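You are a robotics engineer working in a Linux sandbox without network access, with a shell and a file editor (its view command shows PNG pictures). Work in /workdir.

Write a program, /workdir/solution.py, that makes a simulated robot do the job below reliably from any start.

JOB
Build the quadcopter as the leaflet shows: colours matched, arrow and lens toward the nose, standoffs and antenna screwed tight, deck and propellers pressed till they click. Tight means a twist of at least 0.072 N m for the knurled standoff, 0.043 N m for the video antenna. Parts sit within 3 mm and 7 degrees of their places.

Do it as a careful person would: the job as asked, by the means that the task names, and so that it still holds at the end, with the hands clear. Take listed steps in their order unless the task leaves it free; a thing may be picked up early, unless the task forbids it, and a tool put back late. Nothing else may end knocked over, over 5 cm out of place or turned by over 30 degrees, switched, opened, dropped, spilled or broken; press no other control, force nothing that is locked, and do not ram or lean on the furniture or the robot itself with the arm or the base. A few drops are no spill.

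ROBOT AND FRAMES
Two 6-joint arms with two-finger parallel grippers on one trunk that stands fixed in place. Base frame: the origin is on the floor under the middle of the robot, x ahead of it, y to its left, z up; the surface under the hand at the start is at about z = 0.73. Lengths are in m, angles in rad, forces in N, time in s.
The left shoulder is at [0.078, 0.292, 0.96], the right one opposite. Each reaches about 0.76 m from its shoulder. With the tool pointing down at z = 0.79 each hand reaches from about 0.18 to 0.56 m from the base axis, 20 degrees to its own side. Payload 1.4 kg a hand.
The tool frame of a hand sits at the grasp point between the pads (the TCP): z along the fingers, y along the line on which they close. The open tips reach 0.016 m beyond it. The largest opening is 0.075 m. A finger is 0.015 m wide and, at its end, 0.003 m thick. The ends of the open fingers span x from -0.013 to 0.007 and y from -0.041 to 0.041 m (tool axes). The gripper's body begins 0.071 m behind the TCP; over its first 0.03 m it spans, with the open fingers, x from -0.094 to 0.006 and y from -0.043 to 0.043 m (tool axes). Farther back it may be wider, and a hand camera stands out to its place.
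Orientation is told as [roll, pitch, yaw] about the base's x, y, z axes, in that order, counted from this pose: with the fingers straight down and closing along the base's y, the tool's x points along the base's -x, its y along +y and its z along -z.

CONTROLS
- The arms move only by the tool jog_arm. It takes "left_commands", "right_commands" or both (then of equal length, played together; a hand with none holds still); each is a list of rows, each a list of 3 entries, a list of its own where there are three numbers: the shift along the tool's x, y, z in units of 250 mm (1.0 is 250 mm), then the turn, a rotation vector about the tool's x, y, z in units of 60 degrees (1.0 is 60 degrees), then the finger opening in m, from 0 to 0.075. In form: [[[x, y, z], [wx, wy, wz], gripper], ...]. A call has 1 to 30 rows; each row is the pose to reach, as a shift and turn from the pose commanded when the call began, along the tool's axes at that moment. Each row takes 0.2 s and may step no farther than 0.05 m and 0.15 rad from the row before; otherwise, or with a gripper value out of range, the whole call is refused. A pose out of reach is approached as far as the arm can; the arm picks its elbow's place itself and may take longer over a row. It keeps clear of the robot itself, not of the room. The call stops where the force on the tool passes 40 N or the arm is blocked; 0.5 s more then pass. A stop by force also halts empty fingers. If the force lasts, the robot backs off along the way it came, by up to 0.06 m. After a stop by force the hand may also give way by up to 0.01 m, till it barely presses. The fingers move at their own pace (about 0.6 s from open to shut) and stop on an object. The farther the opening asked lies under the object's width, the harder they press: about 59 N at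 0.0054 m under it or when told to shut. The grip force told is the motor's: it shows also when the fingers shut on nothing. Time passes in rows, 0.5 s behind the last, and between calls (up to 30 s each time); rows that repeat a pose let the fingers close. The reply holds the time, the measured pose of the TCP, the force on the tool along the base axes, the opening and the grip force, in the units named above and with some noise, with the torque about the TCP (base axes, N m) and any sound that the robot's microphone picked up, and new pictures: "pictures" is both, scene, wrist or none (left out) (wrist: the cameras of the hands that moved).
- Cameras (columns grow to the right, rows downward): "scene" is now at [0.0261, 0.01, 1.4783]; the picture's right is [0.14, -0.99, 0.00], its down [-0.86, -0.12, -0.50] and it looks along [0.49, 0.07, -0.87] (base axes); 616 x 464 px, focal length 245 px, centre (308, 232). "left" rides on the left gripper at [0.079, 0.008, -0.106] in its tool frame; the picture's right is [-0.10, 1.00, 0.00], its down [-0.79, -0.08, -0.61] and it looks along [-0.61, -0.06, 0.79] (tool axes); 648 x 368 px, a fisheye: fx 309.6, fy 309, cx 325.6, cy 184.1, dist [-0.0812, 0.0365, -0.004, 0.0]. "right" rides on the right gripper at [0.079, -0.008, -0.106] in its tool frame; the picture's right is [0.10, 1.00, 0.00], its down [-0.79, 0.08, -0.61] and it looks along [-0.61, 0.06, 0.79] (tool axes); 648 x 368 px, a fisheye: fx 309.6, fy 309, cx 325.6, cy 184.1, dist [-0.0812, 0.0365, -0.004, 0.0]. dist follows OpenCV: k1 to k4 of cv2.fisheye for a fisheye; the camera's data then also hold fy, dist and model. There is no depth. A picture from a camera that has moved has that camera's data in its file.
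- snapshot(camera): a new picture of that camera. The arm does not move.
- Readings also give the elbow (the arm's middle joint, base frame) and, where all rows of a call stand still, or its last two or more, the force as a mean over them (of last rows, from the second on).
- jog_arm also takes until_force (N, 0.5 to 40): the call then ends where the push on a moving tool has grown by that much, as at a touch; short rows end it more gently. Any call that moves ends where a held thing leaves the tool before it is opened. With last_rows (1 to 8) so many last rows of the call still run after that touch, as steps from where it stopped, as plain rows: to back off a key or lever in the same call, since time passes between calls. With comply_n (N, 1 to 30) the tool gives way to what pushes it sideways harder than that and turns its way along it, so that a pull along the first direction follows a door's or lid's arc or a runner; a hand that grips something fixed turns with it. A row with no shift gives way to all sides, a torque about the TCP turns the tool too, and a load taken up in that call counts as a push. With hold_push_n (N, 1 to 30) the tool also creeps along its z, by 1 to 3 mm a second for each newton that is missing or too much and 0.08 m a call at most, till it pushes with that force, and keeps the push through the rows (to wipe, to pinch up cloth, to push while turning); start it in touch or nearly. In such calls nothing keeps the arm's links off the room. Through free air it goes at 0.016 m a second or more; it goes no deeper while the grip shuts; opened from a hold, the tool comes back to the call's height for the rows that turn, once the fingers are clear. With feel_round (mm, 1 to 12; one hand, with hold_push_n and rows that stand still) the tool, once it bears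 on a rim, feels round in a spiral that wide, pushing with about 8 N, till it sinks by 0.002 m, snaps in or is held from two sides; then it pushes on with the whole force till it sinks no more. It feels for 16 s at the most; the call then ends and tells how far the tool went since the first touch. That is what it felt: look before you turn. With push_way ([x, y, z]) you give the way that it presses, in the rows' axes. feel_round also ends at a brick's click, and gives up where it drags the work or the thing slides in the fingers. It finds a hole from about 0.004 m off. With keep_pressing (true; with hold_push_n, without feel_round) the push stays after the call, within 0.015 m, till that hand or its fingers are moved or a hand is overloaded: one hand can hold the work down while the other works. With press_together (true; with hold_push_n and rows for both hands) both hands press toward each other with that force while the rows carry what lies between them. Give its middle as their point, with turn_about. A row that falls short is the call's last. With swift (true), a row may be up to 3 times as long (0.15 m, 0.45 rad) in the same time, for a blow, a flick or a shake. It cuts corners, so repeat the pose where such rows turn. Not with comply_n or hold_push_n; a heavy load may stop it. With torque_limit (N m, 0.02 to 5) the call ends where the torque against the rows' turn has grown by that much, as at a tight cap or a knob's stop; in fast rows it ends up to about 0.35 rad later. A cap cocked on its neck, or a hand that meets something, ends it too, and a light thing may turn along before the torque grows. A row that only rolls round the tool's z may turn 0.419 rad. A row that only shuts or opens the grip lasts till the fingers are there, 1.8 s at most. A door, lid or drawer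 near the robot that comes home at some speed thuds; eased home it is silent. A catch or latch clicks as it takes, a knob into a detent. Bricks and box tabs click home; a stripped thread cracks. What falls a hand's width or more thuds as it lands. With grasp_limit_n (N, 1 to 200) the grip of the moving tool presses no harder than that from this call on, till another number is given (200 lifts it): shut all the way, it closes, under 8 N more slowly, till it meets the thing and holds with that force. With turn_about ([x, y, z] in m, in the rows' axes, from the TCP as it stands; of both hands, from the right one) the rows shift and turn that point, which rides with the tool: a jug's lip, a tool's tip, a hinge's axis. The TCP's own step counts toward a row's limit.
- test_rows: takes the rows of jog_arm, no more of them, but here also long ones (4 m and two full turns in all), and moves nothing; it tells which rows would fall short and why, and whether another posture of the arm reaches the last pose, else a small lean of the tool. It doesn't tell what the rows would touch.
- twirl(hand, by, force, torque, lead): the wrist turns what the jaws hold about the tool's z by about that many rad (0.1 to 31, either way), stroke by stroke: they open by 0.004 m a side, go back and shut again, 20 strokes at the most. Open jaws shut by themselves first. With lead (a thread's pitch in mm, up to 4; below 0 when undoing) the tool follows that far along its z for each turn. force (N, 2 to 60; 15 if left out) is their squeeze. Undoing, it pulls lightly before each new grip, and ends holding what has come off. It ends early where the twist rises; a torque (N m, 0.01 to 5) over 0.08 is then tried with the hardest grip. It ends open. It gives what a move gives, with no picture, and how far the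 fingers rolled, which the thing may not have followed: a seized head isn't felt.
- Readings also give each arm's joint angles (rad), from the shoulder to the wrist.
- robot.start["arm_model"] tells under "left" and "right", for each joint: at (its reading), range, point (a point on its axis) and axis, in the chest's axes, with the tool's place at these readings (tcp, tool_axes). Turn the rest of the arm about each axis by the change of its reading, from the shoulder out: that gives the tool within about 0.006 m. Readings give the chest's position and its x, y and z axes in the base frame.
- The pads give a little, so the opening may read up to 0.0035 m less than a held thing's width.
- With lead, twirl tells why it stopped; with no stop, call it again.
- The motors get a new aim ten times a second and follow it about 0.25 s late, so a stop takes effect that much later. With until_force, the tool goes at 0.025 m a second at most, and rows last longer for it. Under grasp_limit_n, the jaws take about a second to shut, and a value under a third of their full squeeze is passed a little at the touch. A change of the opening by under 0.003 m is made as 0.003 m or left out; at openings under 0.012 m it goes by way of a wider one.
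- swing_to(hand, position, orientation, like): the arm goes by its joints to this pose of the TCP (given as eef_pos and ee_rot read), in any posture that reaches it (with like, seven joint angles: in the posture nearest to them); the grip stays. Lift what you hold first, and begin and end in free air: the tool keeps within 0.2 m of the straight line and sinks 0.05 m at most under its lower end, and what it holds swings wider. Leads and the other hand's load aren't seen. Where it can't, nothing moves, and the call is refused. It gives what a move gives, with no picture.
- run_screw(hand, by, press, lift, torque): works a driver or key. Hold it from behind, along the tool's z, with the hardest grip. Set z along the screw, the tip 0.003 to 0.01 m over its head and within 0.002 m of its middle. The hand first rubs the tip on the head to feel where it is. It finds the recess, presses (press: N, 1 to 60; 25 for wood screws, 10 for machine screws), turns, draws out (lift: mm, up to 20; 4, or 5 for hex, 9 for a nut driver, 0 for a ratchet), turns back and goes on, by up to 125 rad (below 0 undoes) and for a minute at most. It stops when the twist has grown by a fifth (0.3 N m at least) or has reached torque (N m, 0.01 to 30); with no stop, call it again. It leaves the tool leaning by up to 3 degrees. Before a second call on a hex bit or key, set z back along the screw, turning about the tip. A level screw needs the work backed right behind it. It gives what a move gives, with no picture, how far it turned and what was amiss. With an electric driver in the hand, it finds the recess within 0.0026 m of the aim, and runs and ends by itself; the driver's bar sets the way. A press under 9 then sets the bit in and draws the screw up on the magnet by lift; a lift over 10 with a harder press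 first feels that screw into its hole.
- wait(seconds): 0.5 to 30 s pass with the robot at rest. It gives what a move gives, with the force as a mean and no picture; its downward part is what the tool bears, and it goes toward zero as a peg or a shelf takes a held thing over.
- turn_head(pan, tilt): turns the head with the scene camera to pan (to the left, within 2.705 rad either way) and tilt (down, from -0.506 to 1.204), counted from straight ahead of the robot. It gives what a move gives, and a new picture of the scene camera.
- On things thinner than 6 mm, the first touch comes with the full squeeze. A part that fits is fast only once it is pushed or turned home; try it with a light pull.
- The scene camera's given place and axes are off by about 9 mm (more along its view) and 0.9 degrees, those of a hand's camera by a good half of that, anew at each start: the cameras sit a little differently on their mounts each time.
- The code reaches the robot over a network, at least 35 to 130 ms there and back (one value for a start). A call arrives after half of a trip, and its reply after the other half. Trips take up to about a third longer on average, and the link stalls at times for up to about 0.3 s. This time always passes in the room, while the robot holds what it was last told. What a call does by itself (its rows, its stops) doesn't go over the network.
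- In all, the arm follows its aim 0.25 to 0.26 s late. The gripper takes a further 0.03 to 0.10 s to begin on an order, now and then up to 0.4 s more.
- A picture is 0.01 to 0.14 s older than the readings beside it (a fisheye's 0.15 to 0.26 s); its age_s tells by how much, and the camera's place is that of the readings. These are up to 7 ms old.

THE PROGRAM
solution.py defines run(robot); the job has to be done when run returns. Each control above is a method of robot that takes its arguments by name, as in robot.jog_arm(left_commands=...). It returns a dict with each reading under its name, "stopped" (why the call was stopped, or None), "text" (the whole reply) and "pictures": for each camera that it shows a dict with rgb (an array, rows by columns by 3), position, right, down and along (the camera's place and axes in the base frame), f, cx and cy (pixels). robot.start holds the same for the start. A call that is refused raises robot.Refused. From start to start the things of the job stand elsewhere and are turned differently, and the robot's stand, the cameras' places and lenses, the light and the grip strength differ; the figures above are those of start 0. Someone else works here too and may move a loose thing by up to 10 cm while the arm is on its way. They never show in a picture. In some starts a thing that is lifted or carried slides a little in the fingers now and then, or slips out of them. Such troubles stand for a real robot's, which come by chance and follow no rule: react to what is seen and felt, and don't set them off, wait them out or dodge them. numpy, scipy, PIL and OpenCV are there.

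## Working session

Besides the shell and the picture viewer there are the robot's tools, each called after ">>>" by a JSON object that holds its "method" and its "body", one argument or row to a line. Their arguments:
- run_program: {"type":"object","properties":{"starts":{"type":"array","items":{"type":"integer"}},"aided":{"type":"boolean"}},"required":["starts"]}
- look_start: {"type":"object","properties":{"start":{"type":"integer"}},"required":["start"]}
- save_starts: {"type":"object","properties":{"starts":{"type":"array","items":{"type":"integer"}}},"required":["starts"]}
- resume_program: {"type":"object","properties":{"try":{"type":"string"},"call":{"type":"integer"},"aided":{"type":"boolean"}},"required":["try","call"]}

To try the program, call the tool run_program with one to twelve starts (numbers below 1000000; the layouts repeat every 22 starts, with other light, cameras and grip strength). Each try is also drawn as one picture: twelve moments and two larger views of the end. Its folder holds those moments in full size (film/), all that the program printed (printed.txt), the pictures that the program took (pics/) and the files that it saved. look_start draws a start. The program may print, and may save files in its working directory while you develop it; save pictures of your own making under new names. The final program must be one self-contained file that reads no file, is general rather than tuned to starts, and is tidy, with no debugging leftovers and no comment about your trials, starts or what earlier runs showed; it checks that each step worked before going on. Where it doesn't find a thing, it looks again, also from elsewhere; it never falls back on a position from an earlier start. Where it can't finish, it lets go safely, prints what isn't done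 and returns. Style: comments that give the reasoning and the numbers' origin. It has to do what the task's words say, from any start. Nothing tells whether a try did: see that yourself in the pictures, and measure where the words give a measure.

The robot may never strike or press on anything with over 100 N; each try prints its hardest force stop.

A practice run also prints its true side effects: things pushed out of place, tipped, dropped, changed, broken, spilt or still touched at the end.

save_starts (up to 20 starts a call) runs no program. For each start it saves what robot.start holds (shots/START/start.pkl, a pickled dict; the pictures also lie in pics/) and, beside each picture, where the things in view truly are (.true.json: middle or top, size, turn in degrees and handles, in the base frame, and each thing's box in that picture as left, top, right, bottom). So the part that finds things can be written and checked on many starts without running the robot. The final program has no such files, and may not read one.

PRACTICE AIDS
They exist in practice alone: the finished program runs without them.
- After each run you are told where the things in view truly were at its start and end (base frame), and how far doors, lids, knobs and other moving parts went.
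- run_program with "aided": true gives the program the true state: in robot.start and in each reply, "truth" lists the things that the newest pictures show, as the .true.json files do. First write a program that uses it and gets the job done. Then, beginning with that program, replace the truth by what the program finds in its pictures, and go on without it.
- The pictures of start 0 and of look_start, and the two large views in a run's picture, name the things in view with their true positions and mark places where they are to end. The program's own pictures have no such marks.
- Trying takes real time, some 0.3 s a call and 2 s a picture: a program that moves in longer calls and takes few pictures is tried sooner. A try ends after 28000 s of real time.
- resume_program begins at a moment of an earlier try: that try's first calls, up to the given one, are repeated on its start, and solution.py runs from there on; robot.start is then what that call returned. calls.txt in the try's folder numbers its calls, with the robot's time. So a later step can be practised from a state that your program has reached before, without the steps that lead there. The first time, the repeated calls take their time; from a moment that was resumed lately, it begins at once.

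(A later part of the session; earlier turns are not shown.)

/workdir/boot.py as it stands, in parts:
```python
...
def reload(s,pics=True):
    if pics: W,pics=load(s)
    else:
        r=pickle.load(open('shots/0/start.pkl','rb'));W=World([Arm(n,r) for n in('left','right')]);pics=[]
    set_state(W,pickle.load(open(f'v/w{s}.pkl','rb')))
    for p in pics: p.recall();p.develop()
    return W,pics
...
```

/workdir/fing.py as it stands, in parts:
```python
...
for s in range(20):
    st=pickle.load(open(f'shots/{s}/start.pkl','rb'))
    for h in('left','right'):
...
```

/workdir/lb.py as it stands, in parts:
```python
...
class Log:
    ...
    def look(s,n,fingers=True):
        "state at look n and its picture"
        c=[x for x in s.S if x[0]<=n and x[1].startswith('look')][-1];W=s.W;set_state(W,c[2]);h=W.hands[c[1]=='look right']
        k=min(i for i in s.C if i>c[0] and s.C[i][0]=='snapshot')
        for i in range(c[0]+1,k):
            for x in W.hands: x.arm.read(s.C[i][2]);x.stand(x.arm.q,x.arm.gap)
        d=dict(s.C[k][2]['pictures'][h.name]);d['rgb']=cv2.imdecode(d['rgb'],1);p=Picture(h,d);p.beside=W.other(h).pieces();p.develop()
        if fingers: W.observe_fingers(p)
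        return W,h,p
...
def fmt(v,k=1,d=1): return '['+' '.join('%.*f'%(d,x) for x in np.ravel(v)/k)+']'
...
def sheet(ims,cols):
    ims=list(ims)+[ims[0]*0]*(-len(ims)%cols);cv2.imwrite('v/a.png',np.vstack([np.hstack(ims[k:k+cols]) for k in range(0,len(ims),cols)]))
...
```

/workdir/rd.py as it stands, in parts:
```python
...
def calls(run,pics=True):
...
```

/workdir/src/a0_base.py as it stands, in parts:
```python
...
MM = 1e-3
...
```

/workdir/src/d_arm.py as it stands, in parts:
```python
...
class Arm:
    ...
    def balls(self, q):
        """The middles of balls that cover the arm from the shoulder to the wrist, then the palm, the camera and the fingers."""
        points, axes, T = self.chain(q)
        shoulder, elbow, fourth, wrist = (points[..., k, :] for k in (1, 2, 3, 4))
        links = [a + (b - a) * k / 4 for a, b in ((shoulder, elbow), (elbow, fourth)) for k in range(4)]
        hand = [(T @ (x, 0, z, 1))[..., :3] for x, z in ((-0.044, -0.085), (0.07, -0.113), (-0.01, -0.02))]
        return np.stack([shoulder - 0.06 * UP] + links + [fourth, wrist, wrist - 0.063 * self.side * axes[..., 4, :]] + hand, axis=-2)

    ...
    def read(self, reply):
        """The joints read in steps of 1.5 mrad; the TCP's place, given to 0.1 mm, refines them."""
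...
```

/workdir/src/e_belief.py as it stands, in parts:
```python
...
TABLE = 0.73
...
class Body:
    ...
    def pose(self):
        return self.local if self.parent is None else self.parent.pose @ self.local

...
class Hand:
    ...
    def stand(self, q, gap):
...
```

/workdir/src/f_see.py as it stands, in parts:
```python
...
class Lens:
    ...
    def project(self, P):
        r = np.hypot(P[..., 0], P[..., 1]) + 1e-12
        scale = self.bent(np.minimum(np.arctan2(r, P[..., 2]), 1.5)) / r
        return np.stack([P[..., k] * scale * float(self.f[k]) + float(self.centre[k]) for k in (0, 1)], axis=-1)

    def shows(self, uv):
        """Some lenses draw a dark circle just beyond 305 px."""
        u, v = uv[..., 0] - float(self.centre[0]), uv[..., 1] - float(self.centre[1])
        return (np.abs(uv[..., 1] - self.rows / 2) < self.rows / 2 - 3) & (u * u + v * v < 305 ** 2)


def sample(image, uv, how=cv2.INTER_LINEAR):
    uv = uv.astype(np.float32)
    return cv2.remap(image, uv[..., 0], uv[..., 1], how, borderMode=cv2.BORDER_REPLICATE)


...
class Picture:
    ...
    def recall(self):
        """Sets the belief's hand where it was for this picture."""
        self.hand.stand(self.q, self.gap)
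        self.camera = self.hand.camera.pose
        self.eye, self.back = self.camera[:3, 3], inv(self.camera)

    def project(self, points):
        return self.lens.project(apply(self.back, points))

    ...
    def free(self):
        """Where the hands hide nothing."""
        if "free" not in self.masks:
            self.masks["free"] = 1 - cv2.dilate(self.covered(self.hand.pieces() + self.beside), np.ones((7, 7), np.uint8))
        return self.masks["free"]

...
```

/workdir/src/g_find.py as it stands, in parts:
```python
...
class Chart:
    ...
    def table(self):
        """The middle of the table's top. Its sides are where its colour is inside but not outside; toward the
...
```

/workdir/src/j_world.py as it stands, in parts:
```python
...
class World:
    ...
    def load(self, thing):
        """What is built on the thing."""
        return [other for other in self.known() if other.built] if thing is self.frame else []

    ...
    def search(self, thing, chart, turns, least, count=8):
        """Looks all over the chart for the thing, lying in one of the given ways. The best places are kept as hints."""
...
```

```bash
cd /workdir; cat src/k_plan.py; cat > e2.py <<'EOF'
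exec(open('lb.py').read())
L=Log('019_68')
print(L.C[972][2]['text'][330:700])
W,h,p=L.look(579);print('table',W.table)
for n in (580,582):
    h.arm.read(L.C[n][2]);h.stand(h.arm.q,h.arm.gap);print(fmt(h.pose[:3,3],MM),fmt(h.pose[:3,2],1,2),fmt(h.pose[:3,0],1,2),'cam',fmt(h.camera.pose[:3,3],MM),'balls',fmt(h.arm.balls(h.q)[8:],MM,0),L.C[n][2]['left_wrist_torque'],L.C[n][2]['left_ft_force'])
EOF
./py e2.py
```

```text
# ---------------------------------------------------------------------------
# Plans: which hand and grip, where to set a thing down in between, where to build.
# ---------------------------------------------------------------------------

HOVER = 0.045  # a hand looks from this far above where it is to go
RELEASE = 0.0016  # between a finger and the thing that it lets go


def leaning(poses):
    """The cost of a hand's lean, and of one finger standing lower than the other."""
    lean, roll = np.arccos(np.clip(-poses[..., 2, 2], -1, 1)), np.arcsin(np.minimum(np.abs(poses[..., 2, 1]), 1))
    cost = (np.maximum(lean - 10 * DEG, 0) / (30 * DEG)) ** 2 + (roll / (16 * DEG)) ** 2
    return np.where((lean < 64 * DEG) & (roll < 40 * DEG), cost, np.inf)


def posture(world, ground, hand, tools, gaps):
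    """The cost of the arm's posture at each tool pose and above it, with the other arm parked."""
    q, other, gaps = hand.joints_for(tools), world.other(hand).arm, np.broadcast_to(gaps, len(tools))
    cost = strain(hand, q, gaps)
    i = np.flatnonzero(np.isfinite(cost))
    balls = hand.arm.balls(q[i])
    cost[i] = np.maximum(cost[i], strain(hand, hand.joints_for(raised(tools[i], HOVER)), gaps[i]))
    cost[i[ground.bars(balls) | (between_arms(balls, other.balls(other.parked)) < 0.01)]] = np.inf
    return cost


def best_few(costs, count):
    i = np.argsort(costs)[:count]
    return i[np.isfinite(costs[i])]


def footprint():
    """Points all over the frame with its arms on, and where the fingers will hold these."""
    arms = [(r, w) for r in range(45, 141, 12) for w in (-8, 8)] + [(MOTOR, 15), (MOTOR, -15), (58, 18), (58, -18)]
    body = [(x, y) for x in (-18, 0, 18) for y in range(-88, 80, 11)] + [(x, y) for x in (-36, 36) for y in (-24, -8, 8, 24)]
    flat = np.vstack([body] + [np.array(arms) @ rot_z(a)[:2, :2].T for a in DIAGONALS])
    return np.c_[flat, np.zeros(len(flat))] * MM


FOOTPRINT = footprint()


def rooms(world, sites, things):
    """How far the quadcopter, built at each site, stays from each of the things."""
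    cells = None
    for thing in things:
        ground = Ground(thing.pieces(), (0.1, -0.5), (0.7, 0.5))
        if cells is None:
            cells = ground.cells(FOOTPRINT @ sites[:, :3, :3].transpose(0, 2, 1) + sites[:, None, :3, 3])
        yield ground.room()[cells].min(axis=1) if ground.top.any() else np.ones(len(sites))


def choose_sites(world):
    """Poses for the frame and their costs: clear of what is fixed, with few things to be put aside, with the
    screws where a hand can turn them upright (0.47 m from its shoulder) and the motors in reach and over the table.
    The things to be screwed lie on the right and the propellers on the left."""
    x, y, yaw = (v.ravel() for v in np.meshgrid(np.arange(0.29, 0.495, 0.01), np.arange(-0.3, 0.305, 0.01), np.arange(36) * 10 * DEG))
    sites = np.concatenate([world.frame.pose[None], pose(rot_z(yaw), np.c_[x, y, TABLE + 0 * x])])
    cost = np.r_[0, np.full(len(x), 1.0)]
    screws, motors = CORNERS + [(0, -79)], [(MOTOR * np.cos(a), MOTOR * np.sin(a)) for a in DIAGONALS]
    for points, far, scale in ((screws, 0.42, 0.025), (motors, 0.5, 0.05)):
        at = (sites[:, :2, :2] @ np.transpose(points) * MM).transpose(0, 2, 1) + sites[:, None, :2, 3]
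        reach = distances(at, np.array([hand.arm.base[:2] for hand in world.hands]))
        awkward = (np.maximum(reach - far, 0) / scale) ** 2 + (np.maximum(0.3 - reach, 0) / 0.04) ** 2
        cost += (awkward + ((1, 0) if points is screws else (0, 1))).min(axis=2).max(axis=1)
    cost += (np.maximum(world.table[0] - SHAPES["table"].high[0] + 0.03 - at[..., 0].min(axis=1), 0) / 0.005) ** 2
    cost += (np.maximum(SHELF[0] + 0.125 - at[..., 0].min(axis=1), 0) / 0.012) ** 2
    keep = np.r_[0, np.flatnonzero(cost < 16)]
    sites, cost, things = sites[keep], cost[keep], world.known(world.frame)
    for thing, room in zip(things, rooms(world, sites, things)):
        if thing.kind in FIXED + ("antenna",):
            cost += np.where(room < 0.006, np.inf, 3 * np.maximum(1 - room / (0.08 if thing is world.leaflet else 0.03), 0) ** 2)
        else:
            cost += np.clip((0.03 - room) / 0.018, 0, 1) ** 2 * 1.5
    chosen = [0]
    for i in best_few(cost, 3000):
        if len(chosen) < 12 and all(abs(wrap(yaw_of(sites[i]) - yaw_of(sites[k]))) > 15 * DEG for k in chosen[1:]):
            chosen.append(i)
    return sites[chosen], cost[chosen]


def rakes():
    """The tool's poses, leaning every way, that have the lowest fingertip at the origin; and the hand's skin at each."""
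    turns = np.array([rot_z(a * np.pi / 12) @ rot_y(-lean * DEG) @ rot_z(b * np.pi / 4) @ DOWN
                      for lean in (10, 25, 37, 46, 52, 57) for a in range(24) for b in range(8)])
    skin = (SKIN[:, :3] + np.outer(SKIN[:, 3], (0, RAKE_GAP / 2, 0))) @ turns.transpose(0, 2, 1)
    heights = np.where(SKIN[:, 4] < 0.012, skin[..., 2], np.inf)
    lowest = (heights < heights.min(axis=1, keepdims=True) + 0.001)[..., None]
    tips = (skin * lowest).sum(axis=1) / lowest.sum(axis=1)
    keep = (skin[..., 2] - tips[:, 2:]).min(axis=1) > -0.015
    return pose(turns, -tips)[keep], (skin - tips[:, None])[keep].astype(np.float32)


RAKE_GAP, RAKE_LENGTHS = 0.012, [4, 6, 9, 12]  # m, cm
RAKES, RAKE_SKIN = rakes()


class Plan:
    def __init__(self, cost=np.inf, hand=None, grip=None, width=None, goal=None, number=None):
        """goal: where this grip takes the thing; number: which of the targets that is, or None for a stop on the way."""
        self.cost, self.hand, self.grip, self.width, self.goal, self.number = cost, hand, grip, width, goal, number


class Planner:
    """Weighs all the grips on one thing."""

    def __init__(self, world, thing, shunned=()):
        """shunned: (hand, tool pose) that have failed."""
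        self.world, self.thing, self.shunned = world, thing, shunned
        self.grips, self.widths, self.costs = grips(thing.kind)
        self.ground = world.ground(thing)

    @cached_property
    def starts(self):
        """Each hand's costs of the grips on the thing where it lies."""
        own = self.costs + self.alone(self.thing.pose)
        return {hand: self.reach(hand, self.thing.pose[None], own, SPARE)[0] for hand in self.world.hands}

    def alone(self, T):
        """The costs that the thing's own shape and its tilt give the grips."""
        tools, middle = T @ self.grips, apply(T, self.thing.shape.middle)[:2]
        cost = leaning(tools)
        i = np.flatnonzero(np.isfinite(cost))
        cost[i] += 0.3 * Ground([(self.thing.shape, T)], middle - 0.15, middle + 0.15).cramp(tools[i], self.widths[i] + 2 * SPARE)
        return cost

    def posture(self, hand, tools, gaps):
        cost = np.concatenate([posture(self.world, self.ground, hand, tools[k:k + 4000], gaps[k:k + 4000]) for k in range(0, len(tools) + 1, 4000)])
        for failed, T in self.shunned:
            if failed is hand:
                near = (np.linalg.norm(tools[:, :3, 3] - T[:3, 3], axis=1) < 0.04) * (tools[:, :3, :3] * T[:3, :3]).sum(axis=(1, 2))
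                cost += 2 * np.exp((near - 3) / 0.15)
        return cost

    def reach(self, hand, poses, costs, spare, within=np.inf):
        """The costs, with those of taking each grip on the thing at each of the poses. The best postures have their
        room checked first, and no more once they can't come within so much of the best."""
        i = np.flatnonzero(np.isfinite(costs))
        tools, gaps = (poses[:, None] @ self.grips[i]).reshape(-1, 4, 4), np.tile(self.widths[i], len(poses)) + 2 * spare
        rough = np.tile(costs[i], len(poses)) + self.posture(hand, tools, gaps)
        order, full = best_few(rough, 15000), np.full(len(rough), np.inf)
        for k in range(0, len(order), 500):
            j = order[k:k + 500]
            if full.min() + within < rough[j[0]]:
                break
            full[j] = rough[j] + self.ground.cramp(tools[j], gaps[j])
        result = np.full((len(poses), len(costs)), np.inf)
        result[:, i] = full.reshape(len(poses), len(i))
        return result

    def sampled(self, poses, costs, spare, among=800):
        """Each hand's costs at the poses, for a sample of the better grips only."""
        few = {hand: np.where(np.isin(np.arange(len(some)), best_few(some, among)[::7]), some, np.inf) for hand, some in costs.items()}
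        return {hand: self.reach(hand, poses, some, spare) for hand, some in few.items()}

    def best(self, costs, goals, numbers):
        """The cheapest plan, from each hand's costs by goal and grip."""
        hand = min(costs, key=lambda hand: costs[hand].min())
        k, g = np.unravel_index(costs[hand].argmin(), costs[hand].shape)
        return Plan(costs[hand][k, g], hand, self.grips[g], self.widths[g], goals[k], numbers[k])

    def stops(self, R):
        """Poses for the thing, so turned, at a few free places away from where the quadcopter is built, and their costs.
        The best places have room around them and are in easy reach of both hands."""
        world, ground, shape = self.world, self.ground, self.thing.shape
        turns = pose(rot_z(np.arange(12) * np.pi / 6)) @ resting(shape, R)
        outlines = shape.points[shape.rank < 80 / len(shape.rank)] @ turns[:, :3, :3].transpose(0, 2, 1) + turns[:, None, :3, 3]
        at = np.stack(np.meshgrid(np.arange(0.25, 0.7, 0.01), np.arange(-0.55, 0.55, 0.01), TABLE), axis=-1).reshape(-1, 3)
        free = ground.room(apply(world.site, FOOTPRINT) if world.site is not None else None, world.table)
        at = at[free[ground.cells(at)] > 0.01]
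        room = np.stack([free[ground.cells(at[:, None] + outline)].min(axis=1) for outline in outlines], axis=1)
        reach = np.abs(distances(at[:, :2], np.array([hand.arm.base[:2] for hand in world.hands])) - 0.37)
        cost = ((reach.min(axis=1) / 0.1) ** 2 + reach.max(axis=1) / 0.15 + (np.maximum(SHELF[0] + 0.19 - at[:, 0], 0) / 0.05) ** 2
                + np.linalg.norm(at - self.thing.middle, axis=1))
        cost = np.where(room > 0.008, cost[:, None] + np.maximum(0.05 - room, 0) / 0.02, np.inf)
        spots, left = [], cost.min(axis=1)
        while len(spots) < 7 and np.isfinite(left).any():
            spots.append(left.argmin())
            left[np.linalg.norm(at - at[spots[-1]], axis=1) < 0.07] = np.inf
        i, k = np.nonzero(np.isfinite(cost[spots]))
        return shifted(turns[k], at[spots][i]), (cost[spots][i, k] - cost.min(initial=99)) / 2

    def by_way_of(self, R, ends):
        """The best plan to set the thing down so turned. ends: each hand's costs of the grips at the targets."""
        stops, awkward = self.stops(R)
        if not len(stops):
            return Plan()
        own = self.alone(stops[0])
        # Where no grip leads on to a target, a stop that is more upright and nearer is still a step ahead.
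        onward = np.full(len(stops), 25 + 10 * np.arccos(np.clip(R[2, 2], -1, 1))) if ends else np.zeros(len(stops))
        for costs in self.sampled(stops, {hand: costs + own for hand, costs in ends.items()}, SPARE).values():
            onward = np.minimum(onward, costs.min(axis=1))
        there = self.sampled(stops, {hand: costs + own for hand, costs in self.starts.items()}, RELEASE)
        return self.best({hand: costs + (onward + awkward)[:, None] + 3 for hand, costs in there.items()}, stops, [None] * len(stops))

    def rests(self):
        """The ways in which the thing can lie, each as near to its present turn as its symmetry allows."""
        return [max(R @ spins(self.thing.kind), key=lambda R: R[2] @ self.thing.pose[2, :3]) for R in rests(self.thing.kind)]

    def aside(self):
        """A plan to put the thing out of the way as it lies."""
        return self.by_way_of(max(self.rests(), key=lambda R: R[2] @ self.thing.pose[2, :3]), {})

    def from_hand(self, hand):
        """A plan to set down what the hand already holds, in any way that it can lie."""
        self.grips, self.widths, self.costs = inv(self.thing.local)[None], np.array([hand.width]), np.zeros(1)
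        self.starts = {hand: self.costs}
        plan = min((self.by_way_of(R, {}) for R in self.rests()), key=lambda plan: plan.cost)
        return plan if np.isfinite(plan.cost) else self.by_way_of(self.thing.pose[:3, :3], {})

    def onto(self, targets, extra=0):
        """A plan to take the thing to one of the targets, or a step toward it."""
        own = self.alone(targets[0])
        if self.thing.kind in SCREWED:
            own[:-24] = np.inf
        extra, numbers = np.reshape(extra, (-1, 1)), range(len(targets))
        plan = self.best({hand: self.reach(hand, targets, start + own, RELEASE, 0) + extra for hand, start in self.starts.items()}, targets, numbers)
        if plan.cost > 12:
            ends = {hand: (self.reach(hand, targets, self.costs + own, RELEASE, 1) + extra).min(axis=0) for hand in self.starts}
            for k, R in enumerate(self.rests()):
                if k == 1:  # from here on, a grip that sets the thing upright somewhere is good enough
                    righting = self.costs + self.alone(raised(resting(self.thing.shape, rests(self.thing.kind)[0]), TABLE)) + 8
                    ends = {hand: np.minimum(costs, righting) for hand, costs in ends.items()}
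                if R[2, 2] > min(self.thing.pose[2, 2], 0.9) - 0.3 and plan.cost > 12 + 12 * (k > 0):
                    plan = min(plan, self.by_way_of(R, ends), key=lambda plan: plan.cost)
        return plan

    def at_rest(self):
        """A plan to grip the thing and leave it where it is."""
        return self.best({hand: costs[None] for hand, costs in self.starts.items()}, [self.thing.pose], [0])

    def ways_out(self):
        """Straight ways on which the thing can slide, by direction and length, and the costs of gripping it at their ends."""
        thing, table = self.thing, self.world.table[:2]
        ways = (rot_z(np.arange(16) * np.pi / 8)[:, None, :, 0] * np.c_[RAKE_LENGTHS] * 0.01).reshape(-1, 3)
        outline = apply(thing.pose, thing.shape.points[thing.shape.rank < 150 / len(thing.shape.rank)])
        swept = outline + ways[:, None, None] * np.linspace(0.1, 1.1, 21)[:, None, None]
        blocked = (self.ground.top[self.ground.cells(swept)] * 1e-4 + TABLE > swept[..., 2] + 0.0015).mean(axis=(1, 2)) > 0.002
        ends = thing.middle[:2] + ways[:, :2]
        inside = (SHAPES["table"].high[:2] - np.abs(ends - table)).min(axis=1)
        # Where there is no grip yet, nearer to the hands' best reach and farther from the edge is still a step ahead.
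        reach = np.abs(distances(ends, np.array([hand.arm.base[:2] for hand in self.world.hands])) - 0.37).min(axis=1)
        cost = 12 + reach / 0.015 + np.maximum(0.1 - inside, 0) / 0.005
        own = self.costs + self.alone(thing.pose)
        for costs in self.sampled(shifted(thing.pose, ways), dict.fromkeys(self.world.hands, own), SPARE, 3000).values():
            cost = np.minimum(cost, costs.min(axis=1) + reach / 0.05)
        return ways.reshape(16, 4, 3), np.where(blocked | (inside < 0.02), np.inf, cost).reshape(16, 4)

    def hooks(self, way):
        """Tool poses at which the fingers reach down behind the thing, to draw it along that way, and their costs: the
        farther they would have to rise to slip over it, also when they land up to 6 mm short, and the more nearly they
        bear in line with its weight, the better."""
        shape, T = self.thing.shape, self.thing.pose
        weight, near = apply(T, centre_of_mass(shape)), SKIN[:, 4] < 0.03
        own = Ground([(shape, T)], weight[:2] - 0.2, weight[:2] + 0.2)
        spots = np.r_[weight[:2], TABLE] - np.outer(np.arange(-0.01, shape.radius + 0.025, 0.002), way)
        lifts = np.stack([own.top[own.cells(RAKE_SKIN[:, near] + spot)] * np.float32(1e-4) - RAKE_SKIN[:, near, 2] for spot in spots], axis=1)
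        lift = np.maximum(lifts.max(axis=2), 0.002)
        short = np.stack([np.pad(lift, ((0, 0), (k, 0)), "edge")[:, :len(spots)] for k in range(11)])
        cost = np.tensordot((4, 4, 3, 1), np.exp((short - np.maximum.accumulate(short[::-1])[::-1])[:4] / 0.003), 1)
        i, j = np.nonzero((cost < 8.5) & (np.arange(len(spots)) <= (cost - 2 * spots @ way / 0.01).argmin(axis=1)[:, None]))
        bearing = lifts[i, j - 4] > lift[i, j - 4, None] - 0.001
        aside = np.abs((np.cross(RAKE_SKIN[i][:, near], way)[..., 2] * bearing).sum(axis=1)) / np.maximum(bearing.sum(axis=1), 1)
        at = spots[j] + lift[i, j, None] * UP
        clear = own.passes(RAKE_SKIN[i][:, ~near] + at[:, None], 0 * SKIN[~near, 4]) > 1
        digging = np.maximum(RAKES[i, :3, 2] @ way, 0)  # a finger that points the way jams against the table
        return shifted(RAKES[i], at)[clear], (2 * cost[i, j] + aside / 0.003 + 2 * (1 + RAKES[i, 2, 2]) + 25 * digging)[clear]

    def rake(self):
        """A plan to draw the thing along the table with the fingers behind it. They reach farther so than any grip
        does, as the hand can lie over on its side, and they need little room."""
        plan, (ways, onward) = Plan(), self.ways_out()
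        for k in best_few(onward.min(axis=1), 7):
            tools, awkward = self.hooks(unit(ways[k, 0]))
            for hand in self.world.hands:
                cost = awkward + self.posture(hand, tools, np.full(len(tools), RAKE_GAP))
                i = best_few(cost, 1000)
                cost = cost[i] + self.ground.cramp(tools[i], RAKE_GAP)
                for T, first in zip(tools[i[best_few(cost, 15)]], np.sort(cost)):
                    path = shifted(T, np.outer(np.arange(1, 13) * 0.01, unit(ways[k, 0])))
                    worst = np.maximum.accumulate(posture(self.world, self.ground, hand, path, RAKE_GAP) / 2 + self.ground.cramp(path, RAKE_GAP))
                    total = first + worst[np.array(RAKE_LENGTHS) - 1] + onward[k]
                    if total.min() < plan.cost:
                        plan = Plan(total.min(), hand, inv(self.thing.pose) @ T, 0.0, shifted(self.thing.pose, ways[k, total.argmin()]))
        return plan
f reach, approached as far as the arm can: row 4 (row 4: the arm would meet the robot's body; short by 0.007 m and 0.017 rad)
right_eef_pos: [0.3358, -0.3283, 0.9817]
right_ee_rot: [0.005, -0.091, -0.103]
right_ft_force: [1.2, -0.1, -0.1]
right_wrist_torque: [-0.03, 0.04, -0.07]
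right_finger_gap: 0.0354
right_finger_force: 0.1
right_joint angles: [-0.105, 0.103, 0.0, 
table [ 0.51 -0.03  0.73]
[428.6 352.7 780.8] [0.20 -0.76 -0.62] [-0.18 0.60 -0.78] cam [403.1 486.5 785.3] balls [371 444 1034 415 465 993 405 460 920 462 486 910 425 399 870 399 487 797 435 370 804] [2.69, 0.9, 0.37] [-0.4, -3.6, 19.1]
[428.2 353.3 777.3] [0.19 -0.75 -0.63] [-0.19 0.60 -0.78] cam [403.0 487.1 783.1] balls [373 444 1031 416 464 991 406 459 917 463 485 908 425 399 867 399 488 795 435 370 800] [4.15, 1.28, 0.65] [-3.5, -6.5, 29.3]
```

```bash
cd /workdir; cat > e2.py <<'EOF'
exec(open('lb.py').read())
ims=[]
for s in range(20):
    r=pickle.load(open(f'shots/{s}/start.pkl','rb'));im=r['pictures']['scene']['rgb'][40:330,0:330,::-1].copy();cv2.putText(im,str(s),(3,14),0,.5,(0,255,255),1);ims.append(cv2.resize(im,None,fx=.85,fy=.85,interpolation=cv2.INTER_AREA))
sheet(ims,5)
EOF
./py e2.py
```

```text
(no output)
```

View /workdir/v/a.png

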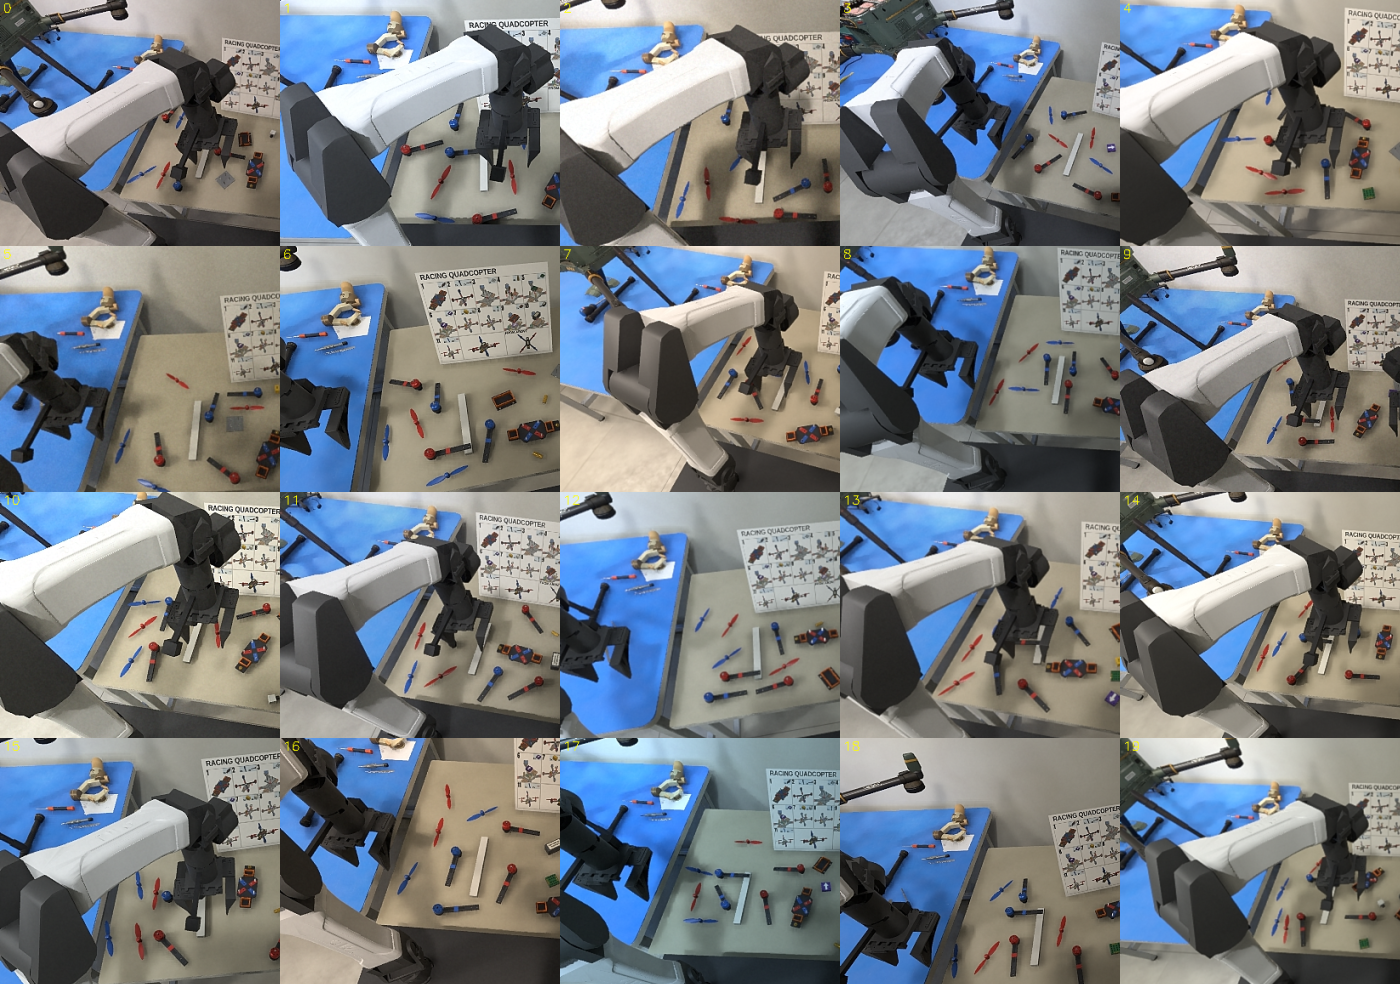

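```bash
cd /workdir; cat > e2.py <<'EOF'
exec(open('lb.py').read())
for s in (44,46,59):
    W,pics=reload(s);ys,zs=np.arange(-.05,.12,.002),np.arange(-.03,.1,.002)
    Y,Z,X=np.meshgrid(ys+W.table[1]+.51,zs+TABLE,np.linspace(.4,.75,12),indexing='ij');tot=0
    extra=[]
    for p in pics:
        p.recall()
        b=lambda dy:(lambda uv:(sample(p.hue[...,1],uv)<-.2)*1.*p.lens.shows(uv)*sample(p.free(),uv,cv2.INTER_NEAREST))(p.project(np.stack([X,Y+dy,Z],-1).reshape(len(ys),-1,3))).reshape(X.shape)
        tot=tot+(b(.004)-b(-.004)).sum(-1)
    i,j=np.unravel_index(tot.argmax(),tot.shape);print(s,'beyond edge %.0f height %.0f'%(ys[i]/MM,zs[j]/MM),tot.max(),[ '%.0f:%.0f/%d'%(z/MM,ys[tot[:,k].argmax()]/MM,tot[:,k].max()) for k,z in enumerate(zs)][10::6])
EOF
./py e2.py; ./lq 019_91 345 400 130 | grep -v "fit standoff q0.[0-5]"; ./lq 019_91 1040 1075 130
```

```text
44 beyond edge 10 height 48 72.0 ['-10:66/20', '2:54/19', '14:64/24', '26:44/31', '38:22/46', '50:6/64', '62:-14/30', '74:-34/29', '86:-50/21', '98:-38/11']
46 beyond edge 16 height 42 80.0 ['-10:80/29', '2:62/30', '14:46/35', '26:34/46', '38:22/62', '50:8/44', '62:-8/27', '74:-24/20', '86:-38/23', '98:-50/20']
59 beyond edge 14 height 42 76.0 ['-10:72/30', '2:58/33', '14:46/33', '26:32/42', '38:22/68', '50:8/40', '62:-26/24', '74:-18/23', '86:-30/17', '98:-44/13']
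345 descended 1 [1.0 0.3 -1.4] F [-0.4 -0.2 0.8]
346 gripped, gap 10.1 of 12.0
350 fit frame q0.69 n688 [0.4 -0.5 0.2][-0.1 -0.0 -0.6]
350 off seat [-1.1 0.7 26.0][-0.7 0.3 -0.1]
353 at [-0.2 2.8 6.7] F [1.0 -0.5 4.4]
356 at [1.5 -0.5 6.7] F [-0.1 0.9 3.6]
358 fit frame q0.66 n731 SHIFT [-1.6 -0.5 -0.1][-0.0 -0.1 -0.0]
358 off seat [-1.3 2.4 11.9][0.6 0.4 0.2]
360 at [1.8 -1.5 6.7] F [-1.0 1.5 3.5]
363 at [-1.2 0.9 6.7] F [-1.2 1.5 4.0]
366 at [1.1 -1.4 7.0] F [0.7 0.0 4.1]
368 fit frame q0.67 n704 [0.5 0.0 0.0][-0.1 0.0 -0.0]
368 off seat [1.5 0.6 13.0][0.1 -0.0 0.3]
370 at [0.1 -0.2 6.5] F [-1.0 1.7 3.0]
373 at [-0.3 1.3 6.8] F [-0.1 0.7 4.4]
376 at [-0.0 -0.9 6.7] F [0.3 0.9 3.6]
378 fit frame q0.67 n689 [0.3 0.2 0.0][-0.1 -0.0 0.0]
378 off seat [0.8 -0.2 17.4][-0.2 -0.3 0.0]
380 at [-0.4 2.1 6.4] F [-2.0 2.6 3.7]
380 TROUBLE the standoff doesn't go on
380 STEP standoff cpu 88
383 fit standoff q0.62 n62 SHIFT [-0.7 -0.0 1.9][-0.0 -1.7 -0.1]
385 descended 1 [0.6 0.2 -0.2] F [0.3 0.9 2.9]
390 fit standoff q0.73 n56 [0.6 -0.1 0.0][0.0 -0.1 -0.6]
390 plan standoff [352 82 748] left lean 0 cost 2.7 to 36 [346 -73 754] pad [-1.3 -0.8 30.3] w 12
392 fit standoff q0.70 n56 [1.1 -0.2 0.3][0.0 -0.0 -0.3]
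394 descended 1 [-0.4 -0.6 1.4] F [0.2 -0.5 1.4]
395 gripped, gap 10.5 of 12.0
400 fit frame q0.70 n637 [-1.2 0.0 0.1][-0.0 -0.2 0.1]
400 off seat [0.7 -0.1 28.0][0.0 -0.2 0.1]
1040 leant 11 F [-0.2 -0.7 10.7] moved [-0.4 0.0 -1.5]
1041 SOUND snap
1041 leant 19 F [-0.4 1.6 18.3] moved [1.0 -1.2 -1.8]
1044 STEP battery cpu 197
1044 plan battery [543 -69 744] right lean 15 cost 1.9 to 0 [370 -48 787] pad [-0.0 0.0 21.5] w 30
1046 fit battery q0.92 n193 [1.1 -0.6 0.3][0.2 0.1 0.2]
1049 descended 2 [-1.3 0.3 -2.6] F [-4.1 -1.2 -0.4]
1050 gripped, gap 29.3 of 30.0
1054 fit battery q0.84 n228 [-0.2 -0.0 0.5][0.0 0.3 0.2]
1054 fit deck q0.73 n292 [0.4 0.7 0.1][0.3 0.1 -0.2]
1054 off seat [-3.2 -2.3 27.9][0.1 0.7 -0.1]
1056 at [-0.2 -0.9 3.9] F [0.2 0.4 -0.2]
1057 at [-0.2 -1.1 -0.0] F [-0.5 -0.9 4.3]
1057 lowered True
1059 STOP stopped in row 3 (right hand): the held thing left the tool; the commanded pose is now the measured one
1061 fit deck q0.66 n317 [-0.9 -1.0 -0.2][0.1 -0.1 0.0]
1061 frame at [370.1 -48.1 730.1] -89.5
1061 fit battery q0.87 n177 [-0.1 -0.1 0.1][0.2 0.3 0.0]
1061 sits True [-0.2 -0.8 -0.2][-0.2 0.5 0.0]
1061 fit battery q0.87 n177 [0.2 -0.6 0.2][-0.2 0.1 -0.0]
1061 STEP red propeller cpu 204
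1061 plan red propeller [574 185 739] left lean 23 cost 4.1 to 3 [280 41 770] pad [0.0 0.0 10.8] w 13
1065 fit red propeller q0.88 n197 [0.7 0.5 0.2][0.0 0.1 -0.0]
1067 descended 1 [0.7 0.7 -0.8] F [0.0 0.0 0.5]
1068 gripped, gap 12.9 of 13.1
1072 fit red propeller q0.58 n184 [-0.8 -0.1 -0.3][1.7 0.1 0.1]
1072 fit red arm q0.72 n251 [1.0 -1.6 -0.1][-0.3 -0.0 -0.8]
1072 off seat [4.8 2.7 30.6][-0.2 1.5 -1.7]
1074 at [0.9 1.4 7.3] F [-0.9 1.4 8.6]
```

```bash
cd /workdir; cat > hops.py <<'EOF'
import re,glob,sys
out={}
for f in sorted(sum((glob.glob(f'runs/{r}_start*/log.txt') for r in sys.argv[1:]),[])):
    cur=None
    for l in open(f):
        m=re.search(r' plan (.*?) \[',l)
        if m: kind=m[1];cur=None
        m=re.search(r' at \[(.*?)\] lead',l)
        if m:
            if cur is None: cur=[];out.setdefault(kind.split()[-1],[]).append(cur)
            cur.append(m[1].split()[2])
        if 'lowered False' in l: cur.append('F')
        if 'TROUBLE' in l and cur is not None: cur.append('!!');cur=None
        m=re.search(r'sits \w+ \[(.*?)\]',l)
        if m and cur is not None: cur.append('s'+m[1].split()[2]);cur=None
for k,v in out.items(): print(k,' | '.join(' '.join(c) for c in v))
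EOF
./py hops.py 019; grep -h -o "out of reach[^\\]\{0,200\}" runs/01[3-8]*/calls.txt 2>/dev/null | head -5; cat > e2.py <<'EOF'
exec(open('lb.py').read())
k=0
for d in sorted(glob.glob('runs/0[01]*_start*/calls.pkl'))[::-1]:
    try: C=calls(d.split('/')[1],False)
    except Exception as e: continue
    for i,c in enumerate(C):
        if isinstance(c[2],dict) and c[0]=='jog_arm' and 'out of reach' in c[2].get('text',''):
            print(d[5:16],i,[len(v) for kk,v in c[1].items() if 'comm' in kk],[l for l in c[2]['text'].split('\n') if 'out of reach' in l][0][:230],c[2]['stopped']);k+=1
    if k>10: break
EOF
timeout 200 ./py e2.py
```

```text
arm 16.2 9.0 1.5 s1.3 | 9.8 1.0 s0.5 | 16.9 11.0 0.9 s1.9 | 10.7 1.1 s0.9 | 11.3 0.9 s1.3 | 16.3 16.0 12.3 2.0 s2.2 | 15.7 11.7 1.3 s1.9 | 12.6 1.1 s1.4 | 16.3 10.1 1.1 s1.7 | 16.9 17.0 16.7 16.5 13.7 2.5 0.3 s1.9 | 15.4 14.1 9.7 1.0 s1.4 | 12.0 1.0 s0.4 | 17.4 17.3 17.9 17.7 18.0 8.8 1.6 s3.0 | 9.9 0.5 s0.5 | 11.5 0.3 s-0.1 | 16.6 16.3 11.6 0.4 s0.4 | 10.5 1.1 s2.2 | 7.9 0.8 s1.9 | 14.8 4.7 -0.2 s0.4 | 9.9 1.2 s1.5 | 17.0 16.8 17.6 17.8 16.3 17.3 17.0 17.1 12.6 1.9 s1.2
plate 10.2 5.9 0.1 s-0.0 | 8.1 7.8 F 7.9 7.5 F 7.0 6.5 F 6.8 -2.7 s-1.6 | 9.4 4.7 -0.4 s-0.4 | 9.0 4.0 -0.8 s-0.3 | 10.1 5.0 -0.1 s-0.1
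standoff 4.1 3.0 s3.3 | 5.6 5.5 F 5.4 3.5 s3.4 | 4.4 2.4 s2.5 | 2.9 2.4 s3.1 | 5.5 1.9 s2.3 | 6.0 3.4 1.9 s1.9 | 5.7 5.5 F 5.5 5.6 F 5.5 5.1 F 3.1 1.2 s1.8 | 5.6 5.3 F 5.3 5.3 F 5.0 4.9 !! | 3.1 2.8 s2.9 | 3.9 3.0 s3.1 | 7.0 4.5 2.5 s2.5 | 7.4 3.3 3.3 s3.6 | 5.5 5.5 F 5.5 2.6 s2.8 | 3.4 2.1 s2.2 | 6.6 6.4 3.3 2.1 s2.4 | 2.1 1.8 s2.4 | 6.7 6.6 2.5 2.4 s2.7 | 2.8 2.6 s2.6 | 6.7 6.7 6.7 6.7 7.0 6.5 6.8 6.7 6.4 !! | 2.2 2.1 s2.3 | 2.6 3.1 s3.2 | 5.8 2.5 2.3 s2.1
board 22.5 22.6 21.9 21.9 18.6 7.6 -0.4 s-0.1 | 21.5 17.1 2.8 -1.2 s-0.6 | 22.6 22.7 17.5 4.6 0.1 s0.4 | 22.0 18.6 7.2 -0.6 s-0.2 | 28.5 15.5 0.0 s-0.1
controller 8.7 0.7 s0.8 | 9.0 -0.7 s-0.4 | 14.4 14.2 13.9 13.7 9.6 0.4 s0.9 | 13.6 8.0 -0.4 s0.3 | 6.8 0.6 s0.6
receiver 1.0 -0.5 s-0.5 | 1.9 -0.5 s0.1 | 8.6 4.5 0.6 s0.9 | 2.6 1.7 s0.7 | 7.9 7.8 3.6 0.5 !! | 7.9 7.6 4.1 -0.4 s-0.1
camera 9.5 9.5 3.7 0.3 s0.4 | 4.9 -1.7 s-1.0 | 4.6 3.2 4.1 F 3.9 3.4 4.1 F 8.8 3.7 2.5 s1.4 | 5.9 0.5 !! | 8.4 9.6 4.4 0.1 s0.1
antenna 3.0 2.9 s3.1 | 2.3 1.4 s2.5 | 6.2 2.1 2.7 s2.9 | 2.9 2.5 s2.8
deck 5.7 2.3 1.2 | 4.0 0.3 | 1.2 0.6 | 5.3 5.5 2.5 0.5
battery 2.8 0.1 s0.2 | 3.0 -0.7 s-0.3 | 8.9 4.5 -1.1 s-1.5 | 3.9 -0.0 s-0.2
propeller 3.7 3.3 | 8.8 9.0 4.1 3.6 | 8.3 2.6 2.0 | 2.2 0.5 !! | 4.1 1.8 | 6.3 5.8 F 6.6 6.2 F 1.9 2.3 | 7.2 2.9 2.0 | 6.7 6.5 F 2.9 0.1 | 8.0 4.2 1.5 | 2.9 2.0 | 8.6 4.0 2.1 | 7.9 5.3 2.0 | 7.3 2.1 0.7 | 8.0 7.7 5.5 1.2 | 6.7 6.5 F 2.0 0.7 | 7.2 7.4 7.0 7.0 F 7.2 7.2 6.9 6.7 F 6.6 6.4 F 6.9 6.5 F 7.0 6.8 F !! | 4.1 2.1
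019_start68 972 [5] left hand out of reach, approached as far as the arm can: row 4 (row 4: the arm would meet the robot's body; short by 0.007 m and 0.017 rad) None
012_start58 236 [30] left hand out of reach, approached as far as the arm can: row 20 (row 20: the arm would meet the robot's body; short by 0.002 m and 0.07 rad) None
012_start58 238 [15] left hand out of reach, approached as far as the arm can: row 6 (row 6: the arm would meet the robot's body; short by 0.009 m and 0.14 rad) None
012_start58 240 [13] left hand out of reach, approached as far as the arm can: row 6 (row 6: the arm would meet the robot's body; short by 0.017 m and 0.14 rad) None
012_start58 241 [11] left hand out of reach, approached as far as the arm can: row 4 (row 4: the arm would meet the robot's body; short by 0.017 m and 0.122 rad) None
012_start58 242 [11] left hand out of reach, approached as far as the arm can: row 4 (row 4: the arm would meet the robot's body; short by 0.017 m and 0.122 rad) None
012_start58 243 [11] left hand out of reach, approached as far as the arm can: row 4 (row 4: the arm would meet the robot's body; short by 0.018 m and 0.122 rad) None
012_start58 244 [11] left hand out of reach, approached as far as the arm can: row 4 (row 4: the arm would meet the robot's body; short by 0.017 m and 0.122 rad) None
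012_start57 169 [13] right hand out of reach, approached as far as the arm can: row 6 (row 6: the arm would meet the robot's body; short by 0.001 m and 0.052 rad) None
012_start57 171 [10] right hand out of reach, approached as far as the arm can: row 4 (row 4: the arm would meet the robot's body; short by 0.014 m and 0.087 rad) None
012_start57 173 [10] right hand out of reach, approached as far as the arm can: row 4 (row 4: the arm would meet the robot's body; short by 0.008 m and 0.035 rad) None
012_start57 174 [9] right hand out of reach, approached as far as the arm can: row 4 (row 4: the arm would meet the robot's body; short by 0.032 m and 0.122 rad) None
012_start57 175 [9] right hand out of reach, approached as far as the arm can: row 4 (row 4: the arm would meet the robot's body; short by 0.031 m and 0.122 rad) None
012_start57 176 [9] right hand out of reach, approached as far as the arm can: row 4 (row 4: the arm would meet the robot's body; short by 0.031 m and 0.122 rad) None
012_start57 177 [9] right hand out of reach, approached as far as the arm can: row 4 (row 4: the arm would meet the robot's body; short by 0.03 m and 0.122 rad) None
012_start57 178 [9] right hand out of reach, approached as far as the arm can: row 4 (row 4: the arm would meet the robot's body; short by 0.032 m and 0.122 rad) None
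012_start57 216 [24] right hand out of reach, approached as far as the arm can: row 23 (row 23: the arm would meet the robot's body; short by 0.013 m and 0.0 rad) None
012_start57 218 [9] right hand out of reach, approached as far as the arm can: row 5 (row 5: the arm would meet the robot's body; short by 0.016 m and 0.017 rad) None
012_start57 219 [11] right hand out of reach, approached as far as the arm can: row 1 (row 1: the arm would meet the robot's body; short by 0.012 m and 0.017 rad) None
```

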